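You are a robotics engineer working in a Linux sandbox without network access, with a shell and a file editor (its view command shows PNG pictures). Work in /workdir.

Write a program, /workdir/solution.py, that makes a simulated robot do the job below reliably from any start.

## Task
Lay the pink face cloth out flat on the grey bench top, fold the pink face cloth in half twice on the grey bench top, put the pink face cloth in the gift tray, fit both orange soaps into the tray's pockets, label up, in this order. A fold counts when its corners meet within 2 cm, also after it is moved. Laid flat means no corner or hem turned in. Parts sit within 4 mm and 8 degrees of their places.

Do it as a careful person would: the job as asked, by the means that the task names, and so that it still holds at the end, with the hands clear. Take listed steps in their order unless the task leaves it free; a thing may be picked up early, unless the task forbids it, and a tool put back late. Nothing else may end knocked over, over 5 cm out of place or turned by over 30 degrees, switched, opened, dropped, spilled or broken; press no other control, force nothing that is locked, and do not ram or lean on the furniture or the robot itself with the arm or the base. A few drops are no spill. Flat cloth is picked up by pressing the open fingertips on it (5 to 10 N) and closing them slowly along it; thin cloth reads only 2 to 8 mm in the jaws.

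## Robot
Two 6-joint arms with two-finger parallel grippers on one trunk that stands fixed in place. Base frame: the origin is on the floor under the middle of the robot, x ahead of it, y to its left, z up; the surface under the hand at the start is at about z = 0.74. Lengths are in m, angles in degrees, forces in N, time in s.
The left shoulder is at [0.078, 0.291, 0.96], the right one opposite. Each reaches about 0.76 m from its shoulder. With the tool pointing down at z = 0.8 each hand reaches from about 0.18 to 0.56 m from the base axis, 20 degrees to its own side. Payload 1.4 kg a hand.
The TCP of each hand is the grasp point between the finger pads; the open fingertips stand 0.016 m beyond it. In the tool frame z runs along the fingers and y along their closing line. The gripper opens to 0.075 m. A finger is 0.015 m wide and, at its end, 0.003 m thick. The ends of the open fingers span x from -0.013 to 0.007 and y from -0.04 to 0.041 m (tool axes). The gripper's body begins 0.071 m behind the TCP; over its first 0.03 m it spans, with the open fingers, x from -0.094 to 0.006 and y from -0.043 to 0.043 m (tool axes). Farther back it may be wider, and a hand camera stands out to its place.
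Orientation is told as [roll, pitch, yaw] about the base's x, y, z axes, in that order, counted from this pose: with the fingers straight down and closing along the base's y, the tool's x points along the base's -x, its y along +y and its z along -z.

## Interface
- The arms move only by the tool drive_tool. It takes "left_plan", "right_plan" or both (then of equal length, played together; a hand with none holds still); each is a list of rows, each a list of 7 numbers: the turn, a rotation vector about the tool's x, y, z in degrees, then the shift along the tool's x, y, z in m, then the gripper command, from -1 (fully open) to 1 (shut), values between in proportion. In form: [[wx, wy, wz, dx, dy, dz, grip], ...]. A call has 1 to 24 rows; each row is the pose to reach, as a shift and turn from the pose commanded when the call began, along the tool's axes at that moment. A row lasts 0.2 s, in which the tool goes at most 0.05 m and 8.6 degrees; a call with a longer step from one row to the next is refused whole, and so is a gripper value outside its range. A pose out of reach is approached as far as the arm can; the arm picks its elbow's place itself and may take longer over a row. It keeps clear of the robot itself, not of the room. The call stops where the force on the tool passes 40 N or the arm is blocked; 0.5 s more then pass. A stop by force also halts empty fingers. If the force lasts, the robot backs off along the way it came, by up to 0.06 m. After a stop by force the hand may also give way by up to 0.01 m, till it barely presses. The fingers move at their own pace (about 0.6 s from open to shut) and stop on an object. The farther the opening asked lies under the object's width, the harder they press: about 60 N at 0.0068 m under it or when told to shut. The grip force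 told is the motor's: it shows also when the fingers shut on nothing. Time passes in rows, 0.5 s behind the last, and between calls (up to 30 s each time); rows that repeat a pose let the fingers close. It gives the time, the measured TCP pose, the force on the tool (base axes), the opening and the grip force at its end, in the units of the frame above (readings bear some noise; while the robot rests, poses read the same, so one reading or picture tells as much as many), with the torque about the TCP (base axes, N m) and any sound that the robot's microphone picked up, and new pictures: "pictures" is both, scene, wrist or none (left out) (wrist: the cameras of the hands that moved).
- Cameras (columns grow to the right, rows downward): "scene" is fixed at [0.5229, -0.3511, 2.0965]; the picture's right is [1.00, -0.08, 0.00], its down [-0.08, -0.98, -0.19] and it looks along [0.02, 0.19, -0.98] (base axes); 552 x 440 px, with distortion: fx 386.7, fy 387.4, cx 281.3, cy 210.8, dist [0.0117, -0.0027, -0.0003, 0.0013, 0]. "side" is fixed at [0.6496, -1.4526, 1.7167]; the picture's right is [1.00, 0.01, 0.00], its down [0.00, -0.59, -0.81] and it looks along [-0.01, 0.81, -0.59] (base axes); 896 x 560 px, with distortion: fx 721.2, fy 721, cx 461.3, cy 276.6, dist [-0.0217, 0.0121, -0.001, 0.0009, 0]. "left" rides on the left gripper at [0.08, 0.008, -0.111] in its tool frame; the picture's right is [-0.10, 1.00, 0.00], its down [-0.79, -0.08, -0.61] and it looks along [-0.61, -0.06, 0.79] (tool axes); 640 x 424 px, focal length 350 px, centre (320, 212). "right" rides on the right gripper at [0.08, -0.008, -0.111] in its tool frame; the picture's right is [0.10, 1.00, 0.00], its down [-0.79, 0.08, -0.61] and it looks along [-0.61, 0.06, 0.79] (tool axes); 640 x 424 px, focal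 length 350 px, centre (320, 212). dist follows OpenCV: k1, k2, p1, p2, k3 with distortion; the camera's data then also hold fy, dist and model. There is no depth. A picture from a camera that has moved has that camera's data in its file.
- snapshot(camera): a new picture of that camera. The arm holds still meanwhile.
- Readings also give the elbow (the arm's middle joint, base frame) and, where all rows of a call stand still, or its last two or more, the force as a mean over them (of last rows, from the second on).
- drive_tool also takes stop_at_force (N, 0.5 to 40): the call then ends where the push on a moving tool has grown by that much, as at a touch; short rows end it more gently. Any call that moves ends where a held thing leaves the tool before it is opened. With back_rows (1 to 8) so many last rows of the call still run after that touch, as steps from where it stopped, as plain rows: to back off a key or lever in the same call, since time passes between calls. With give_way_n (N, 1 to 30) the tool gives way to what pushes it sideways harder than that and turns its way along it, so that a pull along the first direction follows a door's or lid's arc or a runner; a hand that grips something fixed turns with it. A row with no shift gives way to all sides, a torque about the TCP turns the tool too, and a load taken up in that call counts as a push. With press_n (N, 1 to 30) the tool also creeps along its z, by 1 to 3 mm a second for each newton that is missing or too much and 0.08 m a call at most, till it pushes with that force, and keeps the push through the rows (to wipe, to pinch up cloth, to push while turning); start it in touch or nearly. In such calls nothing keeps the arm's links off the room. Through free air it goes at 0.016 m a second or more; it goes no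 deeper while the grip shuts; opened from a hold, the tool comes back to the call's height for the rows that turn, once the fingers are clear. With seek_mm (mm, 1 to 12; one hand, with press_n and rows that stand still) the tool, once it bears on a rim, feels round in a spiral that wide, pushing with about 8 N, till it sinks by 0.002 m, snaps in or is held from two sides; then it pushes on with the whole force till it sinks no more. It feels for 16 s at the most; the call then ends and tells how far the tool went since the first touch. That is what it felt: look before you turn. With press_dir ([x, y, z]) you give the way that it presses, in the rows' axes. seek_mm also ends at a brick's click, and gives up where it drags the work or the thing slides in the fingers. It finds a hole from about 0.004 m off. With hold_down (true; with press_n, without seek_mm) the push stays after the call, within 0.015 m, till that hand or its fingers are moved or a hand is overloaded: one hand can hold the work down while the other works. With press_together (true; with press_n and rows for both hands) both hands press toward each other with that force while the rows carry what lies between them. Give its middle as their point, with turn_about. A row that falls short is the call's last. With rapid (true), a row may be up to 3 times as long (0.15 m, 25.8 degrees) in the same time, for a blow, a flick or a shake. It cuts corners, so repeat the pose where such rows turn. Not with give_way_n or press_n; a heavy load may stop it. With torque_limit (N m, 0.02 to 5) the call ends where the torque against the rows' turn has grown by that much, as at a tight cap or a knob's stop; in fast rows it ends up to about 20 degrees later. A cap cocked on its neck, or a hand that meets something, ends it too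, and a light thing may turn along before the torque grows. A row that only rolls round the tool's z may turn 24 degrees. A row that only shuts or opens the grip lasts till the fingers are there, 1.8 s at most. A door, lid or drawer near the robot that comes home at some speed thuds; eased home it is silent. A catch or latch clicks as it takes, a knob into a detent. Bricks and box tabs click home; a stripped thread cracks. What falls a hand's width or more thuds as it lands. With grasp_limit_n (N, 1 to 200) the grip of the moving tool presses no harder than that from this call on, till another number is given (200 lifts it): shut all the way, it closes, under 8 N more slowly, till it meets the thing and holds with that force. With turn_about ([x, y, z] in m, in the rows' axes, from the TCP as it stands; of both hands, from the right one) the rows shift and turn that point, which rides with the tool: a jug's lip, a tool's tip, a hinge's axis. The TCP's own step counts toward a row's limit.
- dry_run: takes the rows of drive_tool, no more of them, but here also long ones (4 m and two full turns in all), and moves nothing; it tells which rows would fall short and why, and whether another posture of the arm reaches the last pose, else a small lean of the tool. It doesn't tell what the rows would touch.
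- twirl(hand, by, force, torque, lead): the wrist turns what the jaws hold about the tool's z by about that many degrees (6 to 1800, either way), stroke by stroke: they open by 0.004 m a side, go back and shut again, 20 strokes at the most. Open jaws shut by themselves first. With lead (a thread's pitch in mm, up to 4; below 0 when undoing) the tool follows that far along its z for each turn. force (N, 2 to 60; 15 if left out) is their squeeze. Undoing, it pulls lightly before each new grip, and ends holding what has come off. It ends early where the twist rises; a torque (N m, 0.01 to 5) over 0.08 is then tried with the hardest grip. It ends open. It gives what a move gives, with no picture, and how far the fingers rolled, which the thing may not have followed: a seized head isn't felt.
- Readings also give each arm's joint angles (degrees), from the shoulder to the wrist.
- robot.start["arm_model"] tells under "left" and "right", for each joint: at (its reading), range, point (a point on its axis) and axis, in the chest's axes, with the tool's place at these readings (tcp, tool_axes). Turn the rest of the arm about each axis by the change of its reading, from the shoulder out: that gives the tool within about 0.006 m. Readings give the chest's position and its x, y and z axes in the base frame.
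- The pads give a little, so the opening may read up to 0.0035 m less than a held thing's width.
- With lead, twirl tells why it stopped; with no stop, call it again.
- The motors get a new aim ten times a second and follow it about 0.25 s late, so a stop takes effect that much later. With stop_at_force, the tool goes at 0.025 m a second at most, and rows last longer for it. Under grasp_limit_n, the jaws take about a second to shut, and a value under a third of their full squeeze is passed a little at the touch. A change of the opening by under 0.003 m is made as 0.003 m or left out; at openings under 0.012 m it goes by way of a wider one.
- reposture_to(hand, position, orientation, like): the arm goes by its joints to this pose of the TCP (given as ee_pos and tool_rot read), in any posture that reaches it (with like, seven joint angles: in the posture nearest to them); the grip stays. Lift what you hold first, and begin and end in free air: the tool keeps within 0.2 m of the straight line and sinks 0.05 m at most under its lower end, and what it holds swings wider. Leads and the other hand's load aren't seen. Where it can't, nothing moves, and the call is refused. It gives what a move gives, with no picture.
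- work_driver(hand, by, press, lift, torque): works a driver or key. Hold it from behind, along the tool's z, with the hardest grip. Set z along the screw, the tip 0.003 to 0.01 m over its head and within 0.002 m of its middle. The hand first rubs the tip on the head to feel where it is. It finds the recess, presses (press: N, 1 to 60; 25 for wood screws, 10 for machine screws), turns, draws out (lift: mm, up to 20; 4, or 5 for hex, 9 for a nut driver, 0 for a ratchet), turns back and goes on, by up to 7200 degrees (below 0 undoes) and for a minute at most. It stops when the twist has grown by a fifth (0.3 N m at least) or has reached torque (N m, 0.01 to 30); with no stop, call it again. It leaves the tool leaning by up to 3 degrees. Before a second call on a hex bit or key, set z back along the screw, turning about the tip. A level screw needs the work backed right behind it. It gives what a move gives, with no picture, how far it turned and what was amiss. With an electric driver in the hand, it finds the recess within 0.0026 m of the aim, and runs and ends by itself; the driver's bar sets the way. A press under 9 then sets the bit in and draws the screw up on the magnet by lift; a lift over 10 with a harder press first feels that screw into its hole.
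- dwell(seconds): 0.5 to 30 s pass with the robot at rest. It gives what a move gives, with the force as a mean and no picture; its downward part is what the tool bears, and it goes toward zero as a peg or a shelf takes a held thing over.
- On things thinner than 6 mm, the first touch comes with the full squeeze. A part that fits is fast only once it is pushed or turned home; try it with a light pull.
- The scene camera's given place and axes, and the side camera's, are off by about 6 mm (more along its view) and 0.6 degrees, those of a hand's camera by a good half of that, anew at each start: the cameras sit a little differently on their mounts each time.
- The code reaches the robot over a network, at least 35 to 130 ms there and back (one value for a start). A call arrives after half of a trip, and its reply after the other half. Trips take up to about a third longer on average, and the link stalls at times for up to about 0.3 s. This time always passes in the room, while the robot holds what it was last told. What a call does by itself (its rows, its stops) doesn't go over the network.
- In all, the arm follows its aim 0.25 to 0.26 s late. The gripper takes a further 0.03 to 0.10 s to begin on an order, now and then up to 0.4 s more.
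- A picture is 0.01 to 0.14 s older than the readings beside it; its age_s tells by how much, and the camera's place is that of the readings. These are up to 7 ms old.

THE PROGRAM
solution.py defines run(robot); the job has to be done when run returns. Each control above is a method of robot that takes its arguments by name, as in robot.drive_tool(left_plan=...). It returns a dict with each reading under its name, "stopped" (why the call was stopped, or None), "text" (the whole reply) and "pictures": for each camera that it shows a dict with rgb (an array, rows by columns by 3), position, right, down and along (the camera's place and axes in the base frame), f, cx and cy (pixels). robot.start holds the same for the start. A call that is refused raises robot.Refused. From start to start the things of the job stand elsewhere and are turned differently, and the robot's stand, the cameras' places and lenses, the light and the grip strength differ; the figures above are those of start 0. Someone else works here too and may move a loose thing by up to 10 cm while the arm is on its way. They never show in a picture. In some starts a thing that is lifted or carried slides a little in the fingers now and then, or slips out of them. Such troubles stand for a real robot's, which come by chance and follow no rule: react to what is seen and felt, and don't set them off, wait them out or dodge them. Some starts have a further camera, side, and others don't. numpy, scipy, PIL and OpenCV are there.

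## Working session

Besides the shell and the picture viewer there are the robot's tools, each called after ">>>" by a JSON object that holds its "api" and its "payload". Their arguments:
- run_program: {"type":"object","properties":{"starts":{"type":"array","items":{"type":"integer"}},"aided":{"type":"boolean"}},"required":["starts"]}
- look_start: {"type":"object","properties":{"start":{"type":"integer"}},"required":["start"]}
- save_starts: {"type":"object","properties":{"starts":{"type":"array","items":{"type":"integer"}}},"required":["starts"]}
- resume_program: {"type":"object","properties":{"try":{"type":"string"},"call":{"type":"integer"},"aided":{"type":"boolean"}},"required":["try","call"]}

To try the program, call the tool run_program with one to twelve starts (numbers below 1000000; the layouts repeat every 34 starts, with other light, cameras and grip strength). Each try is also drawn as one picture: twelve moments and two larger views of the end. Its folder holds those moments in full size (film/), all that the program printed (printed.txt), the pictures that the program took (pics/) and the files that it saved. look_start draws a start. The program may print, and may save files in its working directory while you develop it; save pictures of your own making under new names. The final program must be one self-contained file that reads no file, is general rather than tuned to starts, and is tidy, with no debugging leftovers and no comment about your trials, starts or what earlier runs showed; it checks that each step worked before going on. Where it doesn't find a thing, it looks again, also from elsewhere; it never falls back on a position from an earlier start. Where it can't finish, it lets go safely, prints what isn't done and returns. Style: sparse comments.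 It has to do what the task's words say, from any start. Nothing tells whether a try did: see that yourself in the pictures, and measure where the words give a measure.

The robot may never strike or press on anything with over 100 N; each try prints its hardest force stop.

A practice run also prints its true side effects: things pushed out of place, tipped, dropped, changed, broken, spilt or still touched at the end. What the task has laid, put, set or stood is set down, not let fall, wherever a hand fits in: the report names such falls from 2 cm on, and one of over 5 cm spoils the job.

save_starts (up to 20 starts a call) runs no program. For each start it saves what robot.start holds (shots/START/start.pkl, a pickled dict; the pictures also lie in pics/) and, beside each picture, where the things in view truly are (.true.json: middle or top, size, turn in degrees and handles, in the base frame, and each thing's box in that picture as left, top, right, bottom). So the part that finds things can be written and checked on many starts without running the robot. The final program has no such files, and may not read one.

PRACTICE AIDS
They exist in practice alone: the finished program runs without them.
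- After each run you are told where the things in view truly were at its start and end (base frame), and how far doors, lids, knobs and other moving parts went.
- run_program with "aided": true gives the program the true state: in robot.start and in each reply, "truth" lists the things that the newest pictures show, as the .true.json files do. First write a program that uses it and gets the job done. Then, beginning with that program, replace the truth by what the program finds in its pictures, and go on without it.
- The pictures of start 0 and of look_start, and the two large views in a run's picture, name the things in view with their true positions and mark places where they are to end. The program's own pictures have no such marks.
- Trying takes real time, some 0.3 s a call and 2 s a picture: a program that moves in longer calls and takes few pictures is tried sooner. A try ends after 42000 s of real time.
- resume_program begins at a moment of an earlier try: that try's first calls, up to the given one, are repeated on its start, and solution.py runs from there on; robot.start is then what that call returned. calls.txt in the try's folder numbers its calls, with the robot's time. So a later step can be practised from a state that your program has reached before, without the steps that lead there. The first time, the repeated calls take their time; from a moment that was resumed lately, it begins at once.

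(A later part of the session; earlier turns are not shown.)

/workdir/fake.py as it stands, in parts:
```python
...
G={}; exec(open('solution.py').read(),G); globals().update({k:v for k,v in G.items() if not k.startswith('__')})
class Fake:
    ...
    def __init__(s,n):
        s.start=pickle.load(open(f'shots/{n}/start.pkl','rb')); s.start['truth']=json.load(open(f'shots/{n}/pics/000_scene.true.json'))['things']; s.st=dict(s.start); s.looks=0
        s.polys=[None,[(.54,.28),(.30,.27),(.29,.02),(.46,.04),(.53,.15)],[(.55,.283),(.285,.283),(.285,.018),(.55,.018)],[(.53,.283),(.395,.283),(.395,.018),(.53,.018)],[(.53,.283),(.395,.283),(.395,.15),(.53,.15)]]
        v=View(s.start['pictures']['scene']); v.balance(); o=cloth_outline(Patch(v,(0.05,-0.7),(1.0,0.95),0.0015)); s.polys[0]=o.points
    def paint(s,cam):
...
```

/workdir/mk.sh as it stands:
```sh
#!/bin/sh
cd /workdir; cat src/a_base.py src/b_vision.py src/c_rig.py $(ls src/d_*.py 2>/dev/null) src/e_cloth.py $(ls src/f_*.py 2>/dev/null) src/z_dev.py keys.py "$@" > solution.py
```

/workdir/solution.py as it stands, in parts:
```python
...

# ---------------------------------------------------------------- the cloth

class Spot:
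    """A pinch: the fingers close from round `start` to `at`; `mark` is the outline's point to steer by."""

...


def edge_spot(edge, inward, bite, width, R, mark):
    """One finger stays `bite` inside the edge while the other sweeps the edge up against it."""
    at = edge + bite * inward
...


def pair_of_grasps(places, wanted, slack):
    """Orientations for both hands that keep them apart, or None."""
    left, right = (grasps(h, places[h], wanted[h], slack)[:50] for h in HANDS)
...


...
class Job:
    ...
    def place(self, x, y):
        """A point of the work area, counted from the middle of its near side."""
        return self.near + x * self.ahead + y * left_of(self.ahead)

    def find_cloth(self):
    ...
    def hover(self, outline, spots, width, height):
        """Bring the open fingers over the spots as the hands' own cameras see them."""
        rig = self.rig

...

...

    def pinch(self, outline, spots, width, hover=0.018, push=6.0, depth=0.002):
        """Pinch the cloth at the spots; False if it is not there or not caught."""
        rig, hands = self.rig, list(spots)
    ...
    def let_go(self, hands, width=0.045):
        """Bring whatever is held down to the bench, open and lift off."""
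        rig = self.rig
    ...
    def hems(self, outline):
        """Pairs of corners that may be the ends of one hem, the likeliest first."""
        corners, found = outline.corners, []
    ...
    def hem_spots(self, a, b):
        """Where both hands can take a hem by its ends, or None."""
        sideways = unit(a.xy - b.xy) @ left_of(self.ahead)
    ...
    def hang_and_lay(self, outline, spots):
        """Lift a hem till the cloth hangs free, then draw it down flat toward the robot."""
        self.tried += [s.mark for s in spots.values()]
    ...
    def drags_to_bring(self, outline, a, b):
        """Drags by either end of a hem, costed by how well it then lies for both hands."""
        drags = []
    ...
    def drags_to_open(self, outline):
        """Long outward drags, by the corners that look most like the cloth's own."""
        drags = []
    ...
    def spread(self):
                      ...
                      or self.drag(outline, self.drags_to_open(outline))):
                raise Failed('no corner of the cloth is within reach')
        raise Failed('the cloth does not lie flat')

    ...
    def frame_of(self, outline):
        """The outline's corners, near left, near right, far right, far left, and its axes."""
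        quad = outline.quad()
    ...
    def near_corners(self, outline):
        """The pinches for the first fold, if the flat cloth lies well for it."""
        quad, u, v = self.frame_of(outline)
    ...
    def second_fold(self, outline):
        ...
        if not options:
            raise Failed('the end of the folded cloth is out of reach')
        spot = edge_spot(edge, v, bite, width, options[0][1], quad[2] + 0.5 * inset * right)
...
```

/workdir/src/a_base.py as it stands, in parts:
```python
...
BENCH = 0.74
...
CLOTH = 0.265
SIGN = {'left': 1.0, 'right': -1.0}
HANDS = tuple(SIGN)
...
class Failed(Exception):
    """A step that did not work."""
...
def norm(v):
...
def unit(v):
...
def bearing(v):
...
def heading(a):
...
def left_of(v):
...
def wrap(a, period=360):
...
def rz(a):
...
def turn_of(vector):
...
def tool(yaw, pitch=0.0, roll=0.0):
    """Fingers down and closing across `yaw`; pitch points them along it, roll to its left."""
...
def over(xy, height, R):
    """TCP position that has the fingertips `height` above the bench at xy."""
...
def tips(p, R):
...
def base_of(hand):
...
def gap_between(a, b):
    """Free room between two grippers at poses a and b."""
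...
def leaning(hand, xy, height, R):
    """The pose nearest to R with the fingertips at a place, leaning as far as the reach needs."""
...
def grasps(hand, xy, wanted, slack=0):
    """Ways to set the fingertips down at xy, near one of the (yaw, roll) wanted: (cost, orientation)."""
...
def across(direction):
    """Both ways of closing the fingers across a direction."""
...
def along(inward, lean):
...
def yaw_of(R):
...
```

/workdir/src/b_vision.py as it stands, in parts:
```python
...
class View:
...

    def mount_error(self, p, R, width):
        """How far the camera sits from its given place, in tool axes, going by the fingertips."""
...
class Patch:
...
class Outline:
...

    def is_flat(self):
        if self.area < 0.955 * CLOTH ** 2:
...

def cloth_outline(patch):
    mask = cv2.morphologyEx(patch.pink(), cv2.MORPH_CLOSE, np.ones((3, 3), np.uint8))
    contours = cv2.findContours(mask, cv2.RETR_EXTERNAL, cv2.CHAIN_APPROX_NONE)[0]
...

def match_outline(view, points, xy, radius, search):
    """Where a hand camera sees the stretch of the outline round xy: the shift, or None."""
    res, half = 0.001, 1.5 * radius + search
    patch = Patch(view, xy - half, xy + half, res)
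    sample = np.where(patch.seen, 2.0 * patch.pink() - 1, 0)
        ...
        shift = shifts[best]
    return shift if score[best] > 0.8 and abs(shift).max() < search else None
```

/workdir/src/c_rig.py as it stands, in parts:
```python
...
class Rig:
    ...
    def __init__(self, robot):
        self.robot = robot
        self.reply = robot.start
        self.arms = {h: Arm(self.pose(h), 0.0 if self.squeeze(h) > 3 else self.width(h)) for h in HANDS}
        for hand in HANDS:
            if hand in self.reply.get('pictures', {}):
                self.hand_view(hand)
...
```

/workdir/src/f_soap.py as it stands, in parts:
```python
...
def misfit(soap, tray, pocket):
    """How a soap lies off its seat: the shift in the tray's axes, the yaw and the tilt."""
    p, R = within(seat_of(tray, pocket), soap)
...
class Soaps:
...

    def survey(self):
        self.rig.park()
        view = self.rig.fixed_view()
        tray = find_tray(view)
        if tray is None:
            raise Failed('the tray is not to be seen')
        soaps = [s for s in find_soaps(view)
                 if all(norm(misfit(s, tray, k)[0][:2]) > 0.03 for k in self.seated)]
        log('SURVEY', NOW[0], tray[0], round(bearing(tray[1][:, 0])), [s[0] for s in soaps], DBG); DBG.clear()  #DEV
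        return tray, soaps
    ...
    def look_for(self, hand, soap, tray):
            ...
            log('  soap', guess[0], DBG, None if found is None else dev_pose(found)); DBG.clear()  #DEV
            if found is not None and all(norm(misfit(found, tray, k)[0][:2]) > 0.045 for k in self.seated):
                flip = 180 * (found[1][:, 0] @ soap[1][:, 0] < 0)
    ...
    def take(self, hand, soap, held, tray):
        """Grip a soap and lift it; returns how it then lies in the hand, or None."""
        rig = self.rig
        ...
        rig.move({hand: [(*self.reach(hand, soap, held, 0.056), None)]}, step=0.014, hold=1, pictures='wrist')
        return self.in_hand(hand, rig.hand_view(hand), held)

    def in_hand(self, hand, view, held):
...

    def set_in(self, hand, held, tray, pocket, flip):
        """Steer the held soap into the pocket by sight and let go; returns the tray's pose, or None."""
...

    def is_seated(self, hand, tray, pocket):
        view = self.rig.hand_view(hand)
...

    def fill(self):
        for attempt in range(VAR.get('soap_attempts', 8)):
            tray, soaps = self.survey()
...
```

View /workdir/v/m0.png

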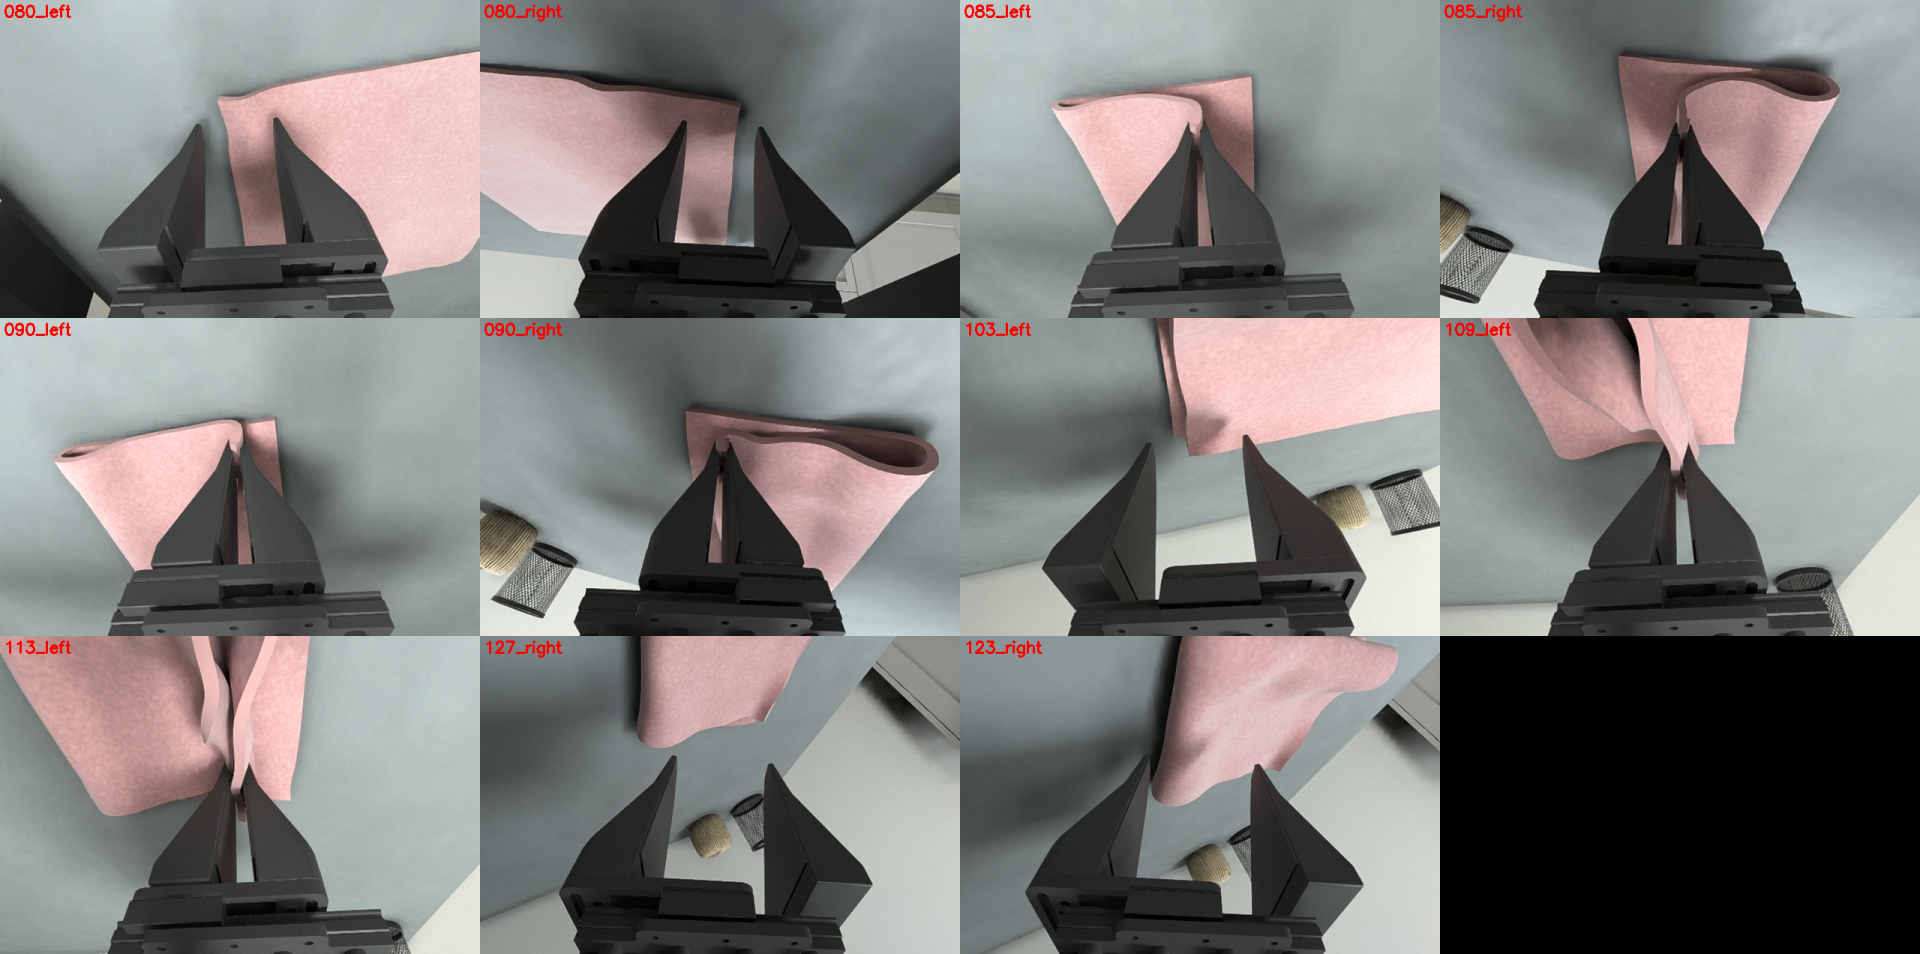

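```bash
cd /workdir && cp -r src v/src_010 && cat > src/e_cloth.py <<'EOF'

# ---------------------------------------------------------------- the cloth

class Spot:
    """A pinch: the fingers close from round `start` to `at`; `mark` is the outline's point to steer by."""

    def __init__(self, at, mark, R, start=None):
        self.at, self.mark, self.R = at, mark, R
        self.start = at if start is None else start


def edge_spot(edge, inward, bite, width, R, mark):
    """One finger stays `bite` inside the edge while the other sweeps the edge up against it."""
    at = edge + bite * inward
    return Spot(at, mark, R, at - width / 2 * np.hypot(*R[:2, 1]) * inward)


def pair_of_grasps(places, wanted, slack, room):
    """Orientations for both hands that keep them apart, or None."""
    left, right = (grasps(h, places[h], wanted[h], slack)[:50] for h in HANDS)
    for _, *turns in sorted(((a[0] + b[0], a[1], b[1]) for a in left for b in right), key=lambda p: p[0]):
        if gap_between(*[(over(places[h], 0, R), R) for h, R in zip(HANDS, turns)]) > room:
            return dict(zip(HANDS, turns))
    return None


def swing_of(point, centre, to):
    """How far the cloth turns, like a trailer, when it is dragged by a point; None if it would buckle."""
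    angle = wrap(bearing(centre - point) - bearing(point - to))
    if abs(angle) > 70:
        return None
    return 2 * math.degrees(math.atan(math.tan(math.radians(angle / 2)) * math.exp(-norm(to - point) / 0.25))) - angle


class Cloth:
    def __init__(self, rig):
        self.rig = rig
        self.shift = {h: np.zeros(2) for h in HANDS}
        self.sighted = set()
        self.tried = []
        self.tray = None
        self.near = np.array([0.3, 0.135])
        self.ahead = np.array([1.0, 0.0])

    def place(self, x, y):
        """A point of the work area, counted from the middle of its near side."""
        return self.near + x * self.ahead + y * left_of(self.ahead)

    def look(self):
        """The cloth's outline, with the hands out of the way; also keeps the work area clear of the tray."""
        self.tray = self.rig.search(find_tray, 'the tray')
        outline = self.rig.search(find_cloth, 'the cloth')
        self.near[1] = max(0.135, points_of(self.tray, CUBE * TRAY)[:, 1].max() + 0.155)
        dev_outline(outline)  #DEV
        return outline

    def sight(self, hand, points, mark, radius=0.035, search=0.04, z=0.003):
        """Update where this hand finds what an outline shows; returns the change, or None."""
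        change = match_outline(self.rig.hand_view(hand), points + self.shift[hand], mark + self.shift[hand],
                               radius, search if hand in self.sighted else 0.06, z)
        log('  sight', hand, None if change is None else (change * 1000).round(), (self.shift[hand] * 1000).round(), DBG.pop('match', ''))  #DEV
        if change is not None:
            self.shift[hand] = self.shift[hand] + change
            self.sighted.add(hand)
            for other in set(HANDS) - self.sighted:
                self.shift[other] = 0.7 * self.shift[hand]
        return change

    def paths(self, ways, turns):
        """Poses that take the fingertips through stops (xy, height, opening), the wrists leaning apart."""
        paths = {h: [] for h in ways}
        for stops in zip(*ways.values()):
            axis = np.r_[left_of(unit(stops[0][0] - stops[-1][0])), 0]
            for tilt in np.radians(np.arange(0, 25, 2)):
                poses = [leaning(h, xy + self.shift[h], z, turn_of(SIGN[h] * tilt * axis) @ turns[h])
                         for h, (xy, z, *_) in zip(ways, stops)]
                if len(poses) < 2 or gap_between(*poses) > 0.028:
                    break
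            for hand, pose, stop in zip(ways, poses, stops):
                paths[hand].append((*pose, stop[2] if len(stop) > 2 else None))
        return paths

    def hover(self, outline, spots, width, height, plane):
        """Bring the open fingers over the spots as the hands' own cameras see them."""
        rig = self.rig

        def above(z):
            return self.paths({h: [(s.start, z + width / 2 * abs(s.R[2, 1]))] for h, s in spots.items()},
                              {h: s.R for h, s in spots.items()})

        high = {h: path[0][:2] for h, path in above(height + 0.055).items()}
        if not rig.travel(high, width, then=above(height + 0.022), hold=1, pictures='wrist'):
            return False
        for look in range(3):
            changes = [self.sight(h, outline.points, s.mark, z=plane) for h, s in spots.items()]
            if any(c is None for c in changes):
                return False
            if look and max(map(norm, changes)) < 0.008:
                break
            if not rig.move(above(height), step=0.012, hold=1, check=True):
                return False
            rig.settle(list(spots), 0.003, 2)
            rig.stay(list(spots), pictures='wrist')
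        return True

    def pinch(self, outline, spots, width, hover=0.018, depth=0.002, plane=0.003, push=6.0):
        """Pinch the cloth at the spots; False if it is not there or not caught."""
        rig = self.rig
        if not self.hover(outline, spots, width, hover, plane):
            return False

        def closing(hands, shares):
            return self.paths({h: [(s.at + f * (s.start - s.at),
                                    max(f * width / 2 * abs(s.R[2, 1]) + 0.001, depth) - 0.002 * (1 - f), f * width)
                                   for f in shares] for h, s in spots.items()},
                              {h: s.R for h, s in spots.items()}).items()

        def close(hands, shares, **options):
            return rig.move({h: path for h, path in closing(hands, shares) if h in hands}, **options)

        if not close(spots, [1], step=0.008):
            return False
        dev_show(rig, list(spots), 'touch')  #DEV
        shares = [1, 0.85, 0.7, 0.55, 0.4, 0.2, 0]
        VAR['k'] += 1  #DEV
        if VAR['k'] % 2: shares = np.linspace(1, 0, math.ceil(width / 0.0048) + 1)  #DEV
        if not close(spots, shares, push=push, hold=4):
            close(spots, [0], push=push, hold=2)
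        dev_show(rig, list(spots), 'pinch%d' % (VAR['k'] % 2))  #DEV
        for _ in range(2):
            slack = [h for h in spots if rig.squeeze(h) < 20 and rig.width(h) > 0.001]
            if slack:
                close(slack, [0.4, 0], push=push, hold=3)
                dev_show(rig, slack, 'regrip')  #DEV
        return all(rig.width(h) > 0.001 for h in spots)

    def carry(self, ways, turns, step=0.02, **options):
        """Take the fingertips through their stops; False if the cloth is lost on the way."""
        done = self.rig.move(self.paths(ways, turns), step=step, check=True, **options)
        dev_show(self.rig, list(ways), 'carry')  #DEV
        return done and all(self.rig.width(h) > 0.0008 for h in ways)

    def let_go(self, hands, width=0.045):
        """Bring whatever is held down to the bench, open and lift off."""
        rig = self.rig
        paths = {}
        for hand in hands:
            p, R = rig.arms[hand].goal
            if tips(p, R)[2] > BENCH + 0.045 and 0.0008 < rig.width(hand) < 0.025:
                paths[hand] = [(*leaning(hand, tips(p, R)[:2], 0.04, R), None)]
        if paths:
            rig.move(paths)
        rig.grip(hands, width, hold=1)
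        rig.rise(hands, 0.1)

    # Spreading

    def staleness(self, xy):
        return sum(norm(xy - old) < 0.03 for old in self.tried[-12:])

    def hems(self, outline):
        """Pairs of corners that may be the ends of one hem, the likeliest first."""
        corners, found = outline.corners, []
        for i, a in enumerate(corners):
            for b in (corners[(i + k) % len(corners)] for k in (1, 2, 3)[:len(corners) - 1]):
                length = norm(b.xy - a.xy)
                doubt = (abs(length - CLOTH) + outline.bulge(a, b)
                         + 0.002 * (max(a.angle - 100, 0) + max(b.angle - 100, 0)))
                if doubt < 0.065 and length < CLOTH + 0.02:
                    doubt += 0.1 * ((a.xy + b.xy) / 2 - outline.centre) @ self.ahead
                    found.append((doubt + 0.008 * (self.staleness(a.xy) + self.staleness(b.xy)), a, b))
        return [f[1:] for f in sorted(found, key=lambda f: f[0])]

    def hem_spots(self, a, b):
        """Where both hands can take a hem by its ends, or None."""
        sideways = unit(a.xy - b.xy) @ left_of(self.ahead)
        if abs(sideways) < 0.55:
            return None
        ends = dict(zip(HANDS, (a, b) if sideways > 0 else (b, a)))
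        places = {h: c.xy + 0.02 * c.inward for h, c in ends.items()}
        turns = pair_of_grasps({h: places[h] + self.shift[h] for h in HANDS},
                               {h: across(c.inward) for h, c in ends.items()}, 40, 0.04)
        return turns and {h: Spot(places[h], ends[h].xy, turns[h]) for h in HANDS}

    def hang_and_lay(self, outline, spots):
        """Lift a hem till the cloth hangs free, then draw it down flat toward the robot."""
        log('LAY', [s.mark.round(2) for s in spots.values()])  #DEV
        self.tried += [s.mark for s in spots.values()]
        if self.pinch(outline, spots, 0.044):
            square = wrap(bearing(left_of(self.ahead)) - bearing(spots['left'].at - spots['right'].at))
            turns = {h: tool(yaw_of(s.R) + square, 12) for h, s in spots.items()}

            def ways(stops):
                return {h: [(self.place(0.025 + x, SIGN[h] * (CLOTH / 2 - 0.017)), z) for x, z in stops] for h in HANDS}

            far = VAR['far']
            up = ways([(0.15, 0.2), (0.26, 0.31), (far, 0.295)])
            if self.carry({h: [(s.at, 0.04)] + up[h] for h, s in spots.items()}, turns, 0.025, hold=3):
                dev_side(self.rig)  #DEV
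                self.carry(ways([(far, 0.26), (far - 0.11, 0.21), (0.13, 0.11), (0.045, 0.035), (0, 0.007)]), turns, 0.025)
        self.let_go(HANDS)

    def drags_to_bring(self, outline, a, b):
        """Drags by either end of a hem, costed by how well it then lies for both hands."""
        drags = []
        for corner, other, sign in ((a, b, 1), (b, a, -1)):
            for x in np.arange(0.0, 0.26, 0.03):
                for y in np.arange(-0.13, 0.2, 0.03):
                    to = self.place(x, y)
                    swing = swing_of(corner.xy, outline.centre, to)
                    if swing is not None and norm(to - corner.xy) > 0.05:
                        end = to + rz(math.radians(swing))[:2, :2] @ (other.xy - corner.xy)
                        cost = (norm(to - self.place(0.04, 0.13 * sign)) ** 2
                                + norm(end - self.place(0.04, -0.13 * sign)) ** 2
                                + 20 * min((end - self.near) @ self.ahead + 0.03, 0) ** 2)
                        drags.append((cost + 0.01 * self.staleness(corner.xy), corner, to))
        return drags

    def drags_to_open(self, outline):
        """Long outward drags, by the corners that look most like the cloth's own."""
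        drags = []
        for corner in outline.corners:
            for x, y, cost in ((0.01, 0.12, 0), (0.01, 0, 5), (0.02, -0.12, 10), (0.24, 0.17, 30), (0.2, -0.1, 40)):
                to = self.place(x, y)
                way = to - corner.xy
                if swing_of(corner.xy, outline.centre, to) is not None and norm(way) > 0.08:
                    cost += (2 * max(corner.angle - 100, 0) + 15 * self.staleness(corner.xy)
                             + 20 * unit(way) @ corner.inward + 250 * (corner.xy - outline.centre) @ self.ahead
                             + 200 * max(0.23 - norm(way), 0))
                    drags.append((cost, corner, to))
        return drags

    def within_reach(self, drags):
        """For each corner its cheapest drag that a hand can make: (hand, spot, where to)."""
        options, done = {}, set()
        for _, corner, to in sorted(drags, key=lambda d: d[0]):
            at = corner.xy + 0.02 * corner.inward
            if corner not in options:
                options[corner] = [(*o, h) for h in HANDS
                                   for o in grasps(h, at + self.shift[h], across(corner.inward), 60)[:1]]
            usable = [o for o in options[corner] if norm(to - base_of(o[2])[:2]) < 0.62]
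            if usable and corner not in done:
                done.add(corner)
                _, R, hand = min(usable, key=lambda o: o[0])
                yield hand, Spot(at, corner.xy, R), to

    def drag(self, outline, hand, spot, to):
        self.tried.append(spot.mark)
        log('PULL', hand, spot.mark, to)  #DEV
        if self.pinch(outline, {hand: spot}, 0.044, hover=0.028):
            way, azimuth = to - spot.mark, bearing(to - base_of(hand)[:2])
            yaw = wrap(yaw_of(spot.R) - azimuth) + swing_of(spot.mark, outline.centre, to)
            if self.carry({hand: [(spot.at + 0.15 * way, 0.04)]}, {hand: spot.R}, 0.03):
                self.carry({hand: [(spot.at + 0.9 * way, 0.025), (spot.at + way, 0.007)]},
                           {hand: tool(azimuth + np.clip(yaw, -95, 95))}, 0.03)
        self.let_go([hand])

    def moves(self, outline):
        """The moves that may spread the cloth further, the best first."""
        hems = self.hems(outline) if outline.area > 0.56 * CLOTH ** 2 else []
        for spots in filter(None, (self.hem_spots(*hem) for hem in hems[:3])):
            yield self.hang_and_lay, spots
        for drags in [self.drags_to_bring(outline, *hem) for hem in hems[:1]] + [self.drags_to_open(outline)]:
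            for drag in self.within_reach(drags):
                yield self.drag, *drag

    def spread(self):
        """Work on the cloth till it lies flat where both hands can fold it."""
        before, stuck = None, 0
        for _ in range(VAR['attempts']):
            outline = self.look()
            if outline.is_flat() and self.near_corners(outline):
                return outline
            stuck = stuck + 1 if before and outline.is_like(before) else 0
            before = outline
            moves = list(itertools.islice(self.moves(outline), stuck // 2 + 1))
            if not moves:
                raise Failed('no corner of the cloth is within reach')
            move, *details = moves[stuck // 2 % len(moves)]
            move(outline, *details)
        raise Failed('the cloth does not lie flat')

    # Folding

    def frame_of(self, outline):
        """The outline's corners, near left, near right, far right, far left, and its axes."""
        quad = outline.quad()
        quad = np.roll(quad, -int(np.argmin((quad + np.roll(quad, -1, 0)) @ self.ahead)), 0)
        return quad, unit(quad[2] + quad[3] - quad[0] - quad[1]), unit(quad[0] + quad[3] - quad[1] - quad[2])

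    def near_corners(self, outline):
        """The pinches for the first fold, if the flat cloth lies well for it."""
        quad, u, v = self.frame_of(outline)
        if norm((quad[0] + quad[1]) / 2 - self.near) > 0.07 or u @ self.ahead < 0.95:
            return None
        edges = {h: c - SIGN[h] * 0.016 * v for h, c in zip(HANDS, quad)}
        wanted = dict(zip(HANDS, ([way] for way in along(u, 7))))
        turns = pair_of_grasps({h: edges[h] + 0.012 * u + self.shift[h] for h in HANDS}, wanted, 15, 0.02)
        return turns and {h: edge_spot(edges[h], u, 0.027, 0.042, turns[h], c) for h, c in zip(HANDS, quad)}

    def first_fold(self, outline):
        """Lift the near hem till the rest has slid closer, then lay it on the far hem."""
        log('FOLD1')  #DEV
        quad, u, v = self.frame_of(outline)
        spots = self.near_corners(outline)
        if self.pinch(outline, spots, 0.042):
            turns = {h: tool(yaw_of(s.R)) for h, s in spots.items()}
            slide, shifts = VAR['slide'], dict(self.shift)
            marks = {h: c - slide * u for h, c in zip(HANDS, quad[:1:-1])}
            offset, skew, past = VAR['o'], VAR['skew'], VAR['past']
            ends = {h: c + (past - SIGN[h] * skew - 0.027) * u + (offset - SIGN[h] * 0.016) * v for h, c in marks.items()}

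            def ways(stops):
                return {h: [(ends[h] - back * u, z) for back, z in stops] for h in HANDS}

            top = VAR['top']
            up = {h: [(s.at + 0.003 * u, 0.03), (s.at + VAR['topx'] * u, top)] + ways([(0.06, 0.085), (0.04, 0.055)])[h]
                  for h, s in spots.items()}
            held = self.carry(up, turns, hold=1, pictures='wrist')
            for search, stops in ((0.045, [(0.022, 0.03)]), (0.015, [(0.006, 0.019), (0, 0.011)])):
                if held:
                    for hand in HANDS:
                        self.sight(hand, outline.points - slide * u, marks[hand], 0.022, search)
                    held = self.carry(ways(stops), turns, 0.012, hold=1, pictures='wrist')
            if held:
                self.rig.settle(HANDS, 0.002, 2)
                dev_show(self.rig, HANDS, 'placed')  #DEV
            self.shift = shifts
        self.let_go(HANDS, 0.05)

    def second_fold(self, outline):
        """Lay the strip's right end on its left one."""
        log('FOLD2')  #DEV
        quad, u, v = self.frame_of(outline)
        bite, width, inset = VAR['d2'], 0.05, VAR['s2']
        left, right = unit(quad[0] - quad[3]), unit(quad[1] - quad[2])
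        edge = quad[2] + inset * right
        options = grasps('left', edge + self.shift['left'], along(v, VAR['lean2'])[:1])
        if not options:
            raise Failed('the end of the folded cloth is out of reach')
        spot = edge_spot(edge, v, bite, width, options[0][1], quad[2] + 0.5 * inset * right)
        end = quad[3] + inset * left + (VAR['past2'] - bite) * v + VAR['u2'] * u
        turns = {'left': tool(bearing(u))}

        def way(stops):
            return {'left': [(spot.at + f * (end - spot.at), z) for f, z in stops]}

        if (self.pinch(outline, {'left': spot}, width, depth=0.004, plane=0.007)
                and self.carry(way([(0.03, 0.022), (0.34, 0.08), (0.5, 0.087), (0.62, 0.08), (0.84, 0.05)]),
                               turns, hold=1, pictures='wrist')):
            self.sight('left', outline.points, quad[3] + 0.3 * inset * left, 0.022, 0.03, 0.007)
            if self.carry(way([(0.97, 0.027), (1, 0.019)]), turns, 0.012, hold=1):
                self.rig.settle(['left'], 0.002, 2)
                self.rig.stay(['left'], pictures='wrist')  #DEV
                dev_show(self.rig, 'left', 'placed')  #DEV
        self.let_go(['left'], 0.05)

    def stow(self, outline):
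        """Take the packet by its spine and draw it down into the tray."""
        log('STOW')  #DEV
        rig, hand = self.rig, 'right'
        quad, u, v = self.frame_of(outline)
        bite, width, lean = VAR['d3'], 0.062, VAR['lean3']
        edge = (quad[1] + quad[2]) / 2
        options = grasps(hand, edge + 0.02 * v + self.shift[hand], along(v, lean)[:1], 5)
        if not options:
            raise Failed('the folded cloth is out of reach')
        spot = edge_spot(edge, v, bite, width, options[0][1], edge + 0.03 * u)
        overhang = (quad.mean(0) - spot.at) @ v - 0.01
        azimuth = bearing(self.tray[0] - base_of(hand)) + 35

        def down(tray, stops):
            trail = heading(azimuth + wrap(bearing(tray[1][:, 0]) - azimuth, 90))
            end = points_of(tray, BED)[:2] - overhang * trail
            return ({hand: [(end + x * trail, *rest) for x, *rest in stops]}, {hand: tool(bearing(trail) - 90, 0, lean)})

        if (self.pinch(outline, {hand: spot}, width, hover=0.02, depth=0.012, plane=0.013)
                and self.carry({hand: [(spot.at + 0.01 * v, 0.05), (spot.at + 0.04 * v, 0.11), (spot.at + 0.02 * v, 0.155)]},
                               {hand: spot.R}, pictures='wrist')
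                and self.carry(*down(self.tray, [(0.08, 0.155)]), 0.025, hold=1, pictures='wrist')):
            dev_side(rig)  #DEV
            view = rig.hand_view(hand)
            view.hide_pink()
            shift = np.r_[self.shift[hand], 0]
            seen = sight_tray(view, (self.tray[0] + shift, self.tray[1]))
            log('  tray', None if seen is None else (seen[0] - self.tray[0] - shift) * 1000, DBG); DBG.clear()  #DEV
            tray = self.tray if seen is None else (seen[0] - shift, seen[1])
            if self.carry(*down(tray, VAR['down']), 0.014, hold=1, pictures='wrist'):
                dev_side(rig)  #DEV
                self.carry(*down(tray, [(0, 0.02, 0.028), (0, 0.02, 0.028), (-0.022, 0.022), (-0.035, 0.045), (-0.05, 0.09)]),
                           0.012, pictures='wrist')
        self.let_go([hand], 0.05)
EOF
python3 - <<'EOF'
import re
def sub(f,a,b,n=1):
    s=open(f).read(); assert a in s,(f,a); open(f,'w').write(s.replace(a,b,n))
B='src/b_vision.py'
sub(B,"def match_outline(view, points, xy, radius, search):","def match_outline(view, points, xy, radius, search, z):")
sub(B,"patch = Patch(view, xy - half, xy + half, res)","patch = Patch(view, xy - half, xy + half, res, BENCH + z)")
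sub(B,"    return shift if score[best] > 0.8 and","    DBG['match'] = round(float(score[best]), 2)  #DEV\n    return shift if score[best] > 0.7 and")
sub(B,"def cloth_outline(patch):\n","def find_cloth(view):\n    patch = Patch(view, (0.05, -0.85), (1.0, 0.95), 0.0015)\n")
sub(B,"    def is_flat(self):","""    def is_like(self, other):
        return np.linalg.norm(self.points[::5, None] - other.points, axis=2).min(1).mean() < 0.005

    def is_flat(self):""")
sub(B,"    def mount_error(self","""    def hide_pink(self):
        r, g, b = cv2.split(cv2.blur(self.rgb, (5, 5)) / self.grey)
        pink = (r > 1.1 * g) & (g - b < 0.03 * g + 0.4 * (r - g))
        pink = cv2.morphologyEx(pink.astype(np.uint8), cv2.MORPH_OPEN, np.ones((7, 7), np.uint8))
        self.seen[cv2.dilate(pink, np.ones((9, 9), np.uint8)) > 0] = 0

    def mount_error(self""")
C='src/c_rig.py'
s=open(C).read().rstrip('\n')
s+='''

    def outlooks(self):
        """Views of the bench: the scene camera's first, then those from elsewhere."""
        self.park()
        if self.scene[0] is not self.reply:
            self.scene = self.reply, self.fixed_view()
        yield self.scene[1]
        yield self.fixed_view()
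        if self.has_side:
            yield self.fixed_view('side')
        for y in (0.25, 0.0):
            for hand in HANDS:
                R = tool(0, 55)
                if self.travel({hand: leaning(hand, (0.4, y * SIGN[hand]), 0.4, R)}, hold=1, pictures='wrist'):
                    view = self.hand_view(hand)
                    self.park()
                    yield view

    def search(self, finder, what):
        for view in self.outlooks():
            found = finder(view)
            if found:
                return found
        raise Failed(f'{what} is not to be seen')
'''
open(C,'w').write(s)
sub(C,"        self.reply = robot.start\n","        self.reply = robot.start\n        self.scene = None, None\n        self.has_side = 'side' in self.reply.get('pictures', {})\n")
F='src/f_soap.py'
s=open(F).read()
a=s.index('    def set_in('); b=s.index('    def is_seated(')
s=s[:a]+'''    def take_stock(self, hand, held, tray):
        """How the soap lies in the hand and where the tray is, by the last picture; None if either is lost."""
        view = self.rig.hand_view(hand)
        held = self.in_hand(hand, view, held)
        if held is None:
            return None
        view.hide(points_of(carried(self.rig.pose(hand), held), CUBE * (SOAP + 0.001)))
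        tray = sight_tray(view, tray)
        log('  tray', None if tray is None else dev_pose(tray), DBG); DBG.clear()  #DEV
        return tray and (held, tray)

    def set_in(self, hand, held, tray, pocket, flip):
        """Steer the held soap over the pocket by sight and circle it in; returns the tray's pose, or None."""
        rig = self.rig

        def at(xy, height):
            p, R = seat_of(tray, pocket, flip, POCKET_DEPTH + height)
            return self.reach(hand, (p + np.r_[xy, 0], R), held)

        if not rig.travel({hand: at((0, 0), 0.037)}, hold=1, pictures='wrist'):
            return None
        looks, pushes, pushed = 0, 0, False
        while pushes < 6 and looks < 8:
            stock = self.take_stock(hand, held, tray)
            if stock is None:
                return None
            held, tray = stock
            soap = carried(rig.pose(hand), held)
            off, yaw, tilt = misfit(soap, tray, pocket)
            log(f'  MISFIT {off * 1000} {yaw:.1f} {tilt:.1f} | {dev_misfit()}')  #DEV
            bias = 0.002 * bool(pushes) * heading(120 * pushes)
            looks += 1
            if pushed and off[2] < POCKET_DEPTH / 2 and norm(off[:2]) < 0.006:
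                rig.grip([hand], rig.width(hand) + 0.009, hold=2)
                rig.move({hand: [(*self.reach(hand, soap, held, 0.035), None)]}, step=0.01, hold=1, pictures='wrist')
                return tray
            if pushed:
                rig.move({hand: [(*at(bias, 0.012), None)]}, step=0.01)
                looks, pushes, pushed = 0, pushes + 1, False
            elif (off[2] < POCKET_DEPTH + 0.01 and abs(yaw) < 2 + 0.5 * looks
                  and norm(soap[0][:2] - seat_of(tray, pocket)[0][:2] - bias) < 0.001 + 0.0004 * looks):
                radii = np.array([0, 2, 3, 4, 4, 5, 5, 6, 6, 7, 7, 7, 6, 5, 4, 2, 0]) / 1000
                rig.move({hand: [(*at(bias + r * heading(51 * k), -0.003 - 0.0005 * k), None)
                                 for k, r in enumerate(radii)]}, step=0.007, hold=1, pictures='wrist')
                dev_show(rig, hand, 'lower')  #DEV
                looks, pushed = 0, True
                continue
            self.bring(hand, at(bias, 0.02 if norm(off[:2]) > 0.015 else 0.006))
        return None

    def put_back(self, hand, held, soap):
        rig = self.rig
        rig.rise([hand], 0.09)
        rig.travel({hand: self.reach(hand, soap, held, 0.05)})
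        rig.move({hand: [(*self.reach(hand, soap, held, -0.002), None)]}, step=0.01, hold=1)
        rig.grip([hand], rig.width(hand) + 0.015, hold=2)

'''+s[b:]
s=s.replace('''        self.rig.park()
        view = self.rig.fixed_view()
        tray = find_tray(view)
        if tray is None:
            raise Failed('the tray is not to be seen')
        soaps = [s for s in find_soaps(view)
                 if all(norm(misfit(s, tray, k)[0][:2]) > 0.03 for k in self.seated)]
''','''        tray = self.rig.search(find_tray, 'the tray')
        soaps = self.rig.search(lambda view: [s for s in find_soaps(view) if not self.is_placed(s, tray)], 'a soap')
''')
s=s.replace('''    def survey(self):''','''    def is_placed(self, soap, tray):
        return any(norm(misfit(soap, tray, k)[0][:2]) < 0.04 for k in self.seated)

    def survey(self):''')
s=s.replace("all(norm(misfit(found, tray, k)[0][:2]) > 0.045 for k in self.seated)","not self.is_placed(found, tray)")
s=s.replace('''"""Grip a soap and lift it; returns how it then lies in the hand, or None."""''','''"""Grip a soap and lift it; returns how it then lies in the hand and where it lay, or None."""''')
s=s.replace("        return self.in_hand(hand, rig.hand_view(hand), held)\n","        held = self.in_hand(hand, rig.hand_view(hand), held)\n        return held and (held, soap)\n")
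a=s.index('    def fill(')
s=s[:a]+'''    def move_one(self, soap, tray, hand, held, pocket, flip):
        log('PLAN', hand, dev_pose(held), pocket, flip)  #DEV
        taken = self.take(hand, soap, held, tray)
        if taken:
            tray = self.set_in(hand, taken[0], tray, pocket, flip)
            if tray and self.is_seated(hand, tray, pocket):
                self.seated.add(pocket)
            elif self.rig.width(hand) > 0.03 and self.rig.squeeze(hand) > 3:
                self.put_back(hand, *taken)

    def fill(self):
        for _ in range(VAR.get('soap_attempts', 8)):
            tray, soaps = self.survey()
            for soap in soaps:
                plan = self.plan(soap, tray)
                if plan:
                    self.move_one(soap, tray, *plan)
                    break
            if len(self.seated) == 2:
                return
        raise Failed(f'{2 - len(self.seated)} of the soaps not seated')
'''
open(F,'w').write(s)
EOF
cat > src/x13.py <<'EOF'

STARTS=[2,3,12,19,22,26,5,9,10,8,4,33]
def main(robot):
    dev_reply(robot.start); n=which(robot); i=STARTS.index(n) if n in STARTS else 0
    VAR.update(k=i, attempts=8, far=[0.35,0.32][i%2], soap_attempts=3,
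               o=[0.008,0.012][i%2], skew=[0.0,0.008][i//2%2], past=0.005,
               d2=0.033, s2=0.065, lean2=13, past2=0.003, u2=0.007,
               d3=[0.035,0.042][i//2%2], lean3=[40,50][i//6],
               down=[[(0.09,0.125),(0.08,0.095),(0.04,0.055),(0.01,0.028),(0,0.02)],[(0.14,0.15),(0.135,0.12),(0.09,0.09),(0.045,0.055),(0.01,0.028),(0,0.02)]][i%2])
    VAR.update([dict(slide=0.11,top=0.145,topx=0.02),dict(slide=0.11,top=0.145,topx=0.02),dict(slide=0.06,top=0.125,topx=0.05)][i//4])
    log('VAR',{k:v for k,v in VAR.items() if k in('far','o','skew','d3','lean3','slide')})
    rig=Rig(robot); job=Cloth(rig)
    for _ in range(2):
        o=job.spread(); q,u,v=job.frame_of(o)
        job.first_fold(o); o=job.look(); dev_gaps('fold1',u,v)
        if o.area<0.6*CLOTH**2: break
    else: return
    for _ in range(2):
        job.second_fold(o); o=job.look(); dev_gaps('fold2',u,v)
        if o.area<0.34*CLOTH**2: break
    else: return
    for _ in range(2):
        job.stow(o); o=job.look(); a=bearing(job.tray[0]-base_of('right'))+35; w=heading(a+wrap(bearing(job.tray[1][:,0])-a,90)); dev_gaps('stow',-left_of(w),w)
        d=o.centre-points_of(job.tray,BED)[:2]; log('off centre',d@-left_of(w),d@w)
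        if norm(d)<0.1: break
    else: return
    Soaps(rig).fill(); job.look(); dev_gaps('end',-left_of(w),w)
def run(robot):
    try: main(robot)
    except Exception: log('  | EXC',traceback.format_exc()[-500:])
EOF
./mk.sh src/x13.py
python3 - <<'EOF'
s=open('/workdir/fake.py').read()
s=s.replace("cloth_outline(Patch(v,(0.05,-0.7),(1.0,0.95),0.0015))","find_cloth(v)")
s=s.replace("[(.55,.283),(.285,.283),(.285,.018),(.55,.018)],[(.53,.283),(.395,.283),(.395,.018),(.53,.018)],[(.53,.283),(.395,.283),(.395,.15),(.53,.15)]]","[(.555,.273),(.29,.273),(.29,.008),(.555,.008)],[(.44,.273),(.305,.273),(.305,.008),(.44,.008)],[(.44,.273),(.305,.273),(.305,.14),(.44,.14)]]")
s=s.replace("s.polys[0]=o.points","s.polys[0]=o.points; t=find_tray(v); G['find_tray']=lambda view:t")
open('/workdir/fake.py','w').write(s)
EOF
sed -i "s/G\['find_tray'\]=lambda view:t/G['find_tray']=lambda view:t/" fake.py; time python3 fake.py 4 && grep -v "^  touch" log.txt | cut -c1-170
```

```text
4 175.80000000000004
VAR {'far': 0.35, 'o': 0.008, 'skew': 0.008, 'd3': 0.042, 'lean3': 50, 'slide': 0.06}
LOOK t=3/1 area=0.51 angles=[114, 133, 108, 102] open=0.48 top=0.793 oc=[[0.624, 0.242, 0.742], [0.502, 0.247, 0.746], [0.527, 0.112, 0.743], [0.686, 0.118, 0.743]]
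PULL left [0.532 0.109] [0.32  0.015]
  sight left [6. 0.] [0. 0.] 0.97
  sight left [0. 0.] [6. 0.] 0.97
  pinch1  t=17 l p=[0.536 0.124 0.73 ] e=[-15.8   6.7 -25.1] rot=[  3. -14.  31.] F=[-0.  0. -1.] w=0.003 ff=50
  carry   t=18 l p=[0.519 0.102 0.796] e=[-0.6 -1.6  0.6] rot=[  0. -16.  32.] F=[-0.  0. -1.] w=0.003 ff=50
  carry   t=20 l p=[0.342 0.023 0.763] e=[-1.3 -2.   0.4] rot=[-0. -0. 21.] F=[-0.  0. -1.] w=0.003 ff=50
LOOK t=27/1 area=0.79 angles=[128, 84, 88, 80] open=0.48 top=0.793 oc=[[0.624, 0.242, 0.742], [0.502, 0.247, 0.746], [0.527, 0.112, 0.743], [0.686, 0.118, 0.743]]
LAY [array([0.29, 0.27]), array([0.28, 0.02])]
  sight left [-1. -4.] [6. 0.] 0.99
  sight right [0. 1.] [ 3. -3.] 0.98
  sight left [1. 0.] [ 5. -4.] 0.99
  sight right [0. 0.] [ 3. -2.] 0.98
  pinch0  t=41 l p=[0.311 0.253 0.749] e=[-3.8 -2.8 -7.1] rot=[ -1.  -0. -44.] F=[-0.  0. -1.] w=0.003 ff=50
  pinch0  t=41 r p=[0.292 0.026 0.74 ] e=[ -8.3  -8.  -15.4] rot=[-1. -6. 42.] F=[ 0. -1. -1.] w=0.003 ff=50
  carry   t=47 l p=[0.67  0.253 1.045] e=[ 1.   3.3 -0.2] rot=[ 33. -43. -58.] F=[-0.  0. -1.] w=0.003 ff=50
  carry   t=47 r p=[0.666 0.01  1.041] e=[ 0.5 -0.  -0.4] rot=[-34. -63.  68.] F=[ 0. -1. -1.] w=0.003 ff=50
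  carry   t=52 l p=[0.328 0.248 0.763] e=[-0.3 -0.6  0.3] rot=[  0. -12. -41.] F=[-0.  0. -1.] w=0.003 ff=50
  carry   t=52 r p=[0.324 0.017 0.763] e=[-1.8  1.6  0.5] rot=[  0. -12.  45.] F=[ 0. -1. -1.] w=0.003 ff=50
LOOK t=59/1 area=1.03 angles=[92, 85, 89, 93] open=0.48 top=0.793 oc=[[0.624, 0.242, 0.742], [0.502, 0.247, 0.746], [0.527, 0.112, 0.743], [0.686, 0.118, 0.743]]
FOLD1
  sight left [0. 1.] [ 6. -4.] 0.98
  sight right [ 2. -2.] [ 3. -2.] 0.98
  sight left [0. 0.] [ 6. -3.] 0.98
  sight right [0. 0.] [ 6. -4.] 0.98
  pinch1  t=71 l p=[0.305 0.258 0.749] e=[-10.6   0.9  -7. ] rot=[  4.  -1. -90.] F=[-0.  0. -1.] w=0.003 ff=50
  pinch1  t=71 r p=[0.305 0.01  0.741] e=[-10.1  -9.7 -15.1] rot=[-4. -6. 90.] F=[ 0. -1. -1.] w=0.003 ff=50
  carry   t=75 l p=[0.431 0.27  0.811] e=[ 1.3  3.  -0.1] rot=[  0.  -2. -90.] F=[-0.  0. -1.] w=0.003 ff=50
  carry   t=75 r p=[0.444 0.026 0.81 ] e=[-0.  -0.6 -1.4] rot=[-3. -5. 89.] F=[ 0. -1. -1.] w=0.003 ff=50
  sight left None [ 6. -3.] 0.8
  sight right None [ 6. -4.] 0.75
  carry   t=76 l p=[0.449 0.27  0.786] e=[ 1.3  3.1 -0.2] rot=[  0.  -2. -90.] F=[-0.  0. -1.] w=0.003 ff=50
  carry   t=76 r p=[0.462 0.026 0.785] e=[ 0.2 -0.4 -1.1] rot=[-4. -6. 89.] F=[ 0. -1. -1.] w=0.003 ff=50
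  sight left None [ 6. -3.] 0.52
  sight right None [ 6. -4.] 0.53
  carry   t=78 l p=[0.47  0.266 0.767] e=[ 0.4  0.5 -0.2] rot=[  0.   0. -90.] F=[-0.  0. -1.] w=0.003 ff=50
  carry   t=78 r p=[0.483 0.026 0.766] e=[ 0.1 -0.5 -0.6] rot=[-8. -6. 89.] F=[ 0. -1. -1.] w=0.003 ff=50
  placed  t=78 l p=[0.47  0.266 0.767] e=[ 0.4  0.5 -0.2] rot=[  0.   0. -90.] F=[-0.  0. -1.] w=0.003 ff=50
  placed  t=78 r p=[0.483 0.026 0.766] e=[ 0.1 -0.5 -0.6] rot=[-8. -6. 89.] F=[ 0. -1. -1.] w=0.003 ff=50
LOOK t=85/2 area=0.53 angles=[94, 93, 89, 91] open=0.48 top=0.793 oc=[[0.624, 0.242, 0.742], [0.502, 0.247, 0.746], [0.527, 0.112, 0.743], [0.686, 0.118, 0.743]]
GAPS fold1 1-0:[-122, 5] 2-3:[-159, -6] 0-3:[-62, 124] 1-2:[-25, 135] z [2, 6, 3, 3] max 225
FOLD2
  sight left [-8.  2.] [ 6. -3.] 0.98
  sight left [-1.  0.] [-2. -1.] 0.98
  pinch0  t=96 l p=[0.373 0.04  0.742] e=[  1.8   2.9 -15.5] rot=[13. -0.  0.] F=[-0.  0. -1.] w=0.003 ff=50
  carry   t=100 l p=[0.375 0.215 0.805] e=[-0.2  2.1 -0.9] rot=[-0.  0. -0.] F=[-0.  0. -1.] w=0.003 ff=50
  sight left [ 2. -4.] [-3. -1.] 0.97
  carry   t=101 l p=[0.378 0.244 0.774] e=[-0.5  2.1 -0.9] rot=[-0.  0. -0.] F=[-0.  0. -1.] w=0.003 ff=50
  placed  t=104 l p=[0.379 0.242 0.775] e=[ 0.2  0.1 -0.1] rot=[-0. -0.  0.] F=[-0.  0. -1.] w=0.003 ff=50
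LOOK t=109/2 area=0.27 angles=[95, 93, 89, 87] open=0.48 top=0.793 oc=[[0.624, 0.242, 0.742], [0.502, 0.247, 0.746], [0.527, 0.112, 0.743], [0.686, 0.118, 0.743]]
GAPS fold2 1-0:[-122, 5] 2-3:[-159, -6] 0-3:[-62, 124] 1-2:[-25, 135] z [2, 6, 3, 3] max 225
STOW
  sight right [-17.  -2.] [ 6. -4.] 0.99
  sight right [-4. -2.] [-12.  -6.] 0.99
  pinch1  t=125 r p=[0.343 0.14  0.723] e=[-11.5 -21.3 -37.2] rot=[43.  2. -1.] F=[ 0. -1. -1.] w=0.003 ff=50
  carry   t=128 r p=[0.354 0.181 0.906] e=[ 0.1 -0.2  1. ] rot=[50. -0.  0.] F=[ 0. -1. -1.] w=0.003 ff=50
  carry   t=132 r p=[ 0.474 -0.212  0.906] e=[ 0.4 -0.3  1. ] rot=[ 50.  -0. -79.] F=[ 0. -1. -1.] w=0.003 ff=50
  tray None {'rough': 0.14, 'tray': [0.0]}
  carry   t=136 r p=[ 0.396 -0.227  0.77 ] e=[ 0.  -0.1  0.1] rot=[ 50.  -0. -79.] F=[ 0. -1. -1.] w=0.003 ff=50
  carry   t=139 r p=[ 0.348 -0.236  0.842] e=[ 0.6 -0.1  0.8] rot=[ 48.  -0. -79.] F=[ 0. -1. -1.] w=0.028001249999999995 ff=0
LOOK t=144/2 area=0.27 angles=[95, 93, 89, 87] open=0.48 top=0.793 oc=[[0.624, 0.242, 0.742], [0.502, 0.247, 0.746], [0.527, 0.112, 0.743], [0.686, 0.118, 0.743]]
GAPS stow 1-0:[-29, -119] 2-3:[-25, -157] 0-3:[-134, -37] 1-2:[-137, 2] z [2, 6, 3, 3] max 225
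off centre -0.4269754609595695 0.013240693206494044
STOW
  sight right [2. 1.] [-16.  -8.] 0.98
  sight right [-2. -1.] [-14.  -7.] 0.98
  pinch0  t=157 r p=[0.343 0.14  0.723] e=[-11.5 -21.3 -37.2] rot=[43.  2. -1.] F=[ 0. -1. -1.] w=0.003 ff=50
  carry   t=160 r p=[0.354 0.181 0.906] e=[ 0.1 -0.2  1. ] rot=[50. -0.  0.] F=[ 0. -1. -1.] w=0.003 ff=50
  carry   t=164 r p=[ 0.474 -0.212  0.906] e=[ 0.4 -0.3  1. ] rot=[ 50.  -0. -79.] F=[ 0. -1. -1.] w=0.003 ff=50
  tray None {'rough': 0.14, 'tray': [0.0]}
  carry   t=168 r p=[ 0.396 -0.227  0.77 ] e=[ 0.  -0.1  0.1] rot=[ 50.  -0. -79.] F=[ 0. -1. -1.] w=0.003 ff=50
  carry   t=171 r p=[ 0.348 -0.236  0.842] e=[ 0.6 -0.1  0.8] rot=[ 48.  -0. -79.] F=[ 0. -1. -1.] w=0.028001249999999995 ff=0
LOOK t=176/3 area=0.27 angles=[95, 93, 89, 87] open=0.48 top=0.793 oc=[[0.624, 0.242, 0.742], [0.502, 0.247, 0.746], [0.527, 0.112, 0.743], [0.686, 0.118, 0.743]]
GAPS stow 1-0:[-29, -119] 2-3:[-25, -157] 0-3:[-134, -37] 1-2:[-137, 2] z [2, 6, 3, 3] max 225
off centre -0.4269754609595695 0.013240693206494044
real	0m3.166s
user	0m3.043s
sys	0m0.300s
```

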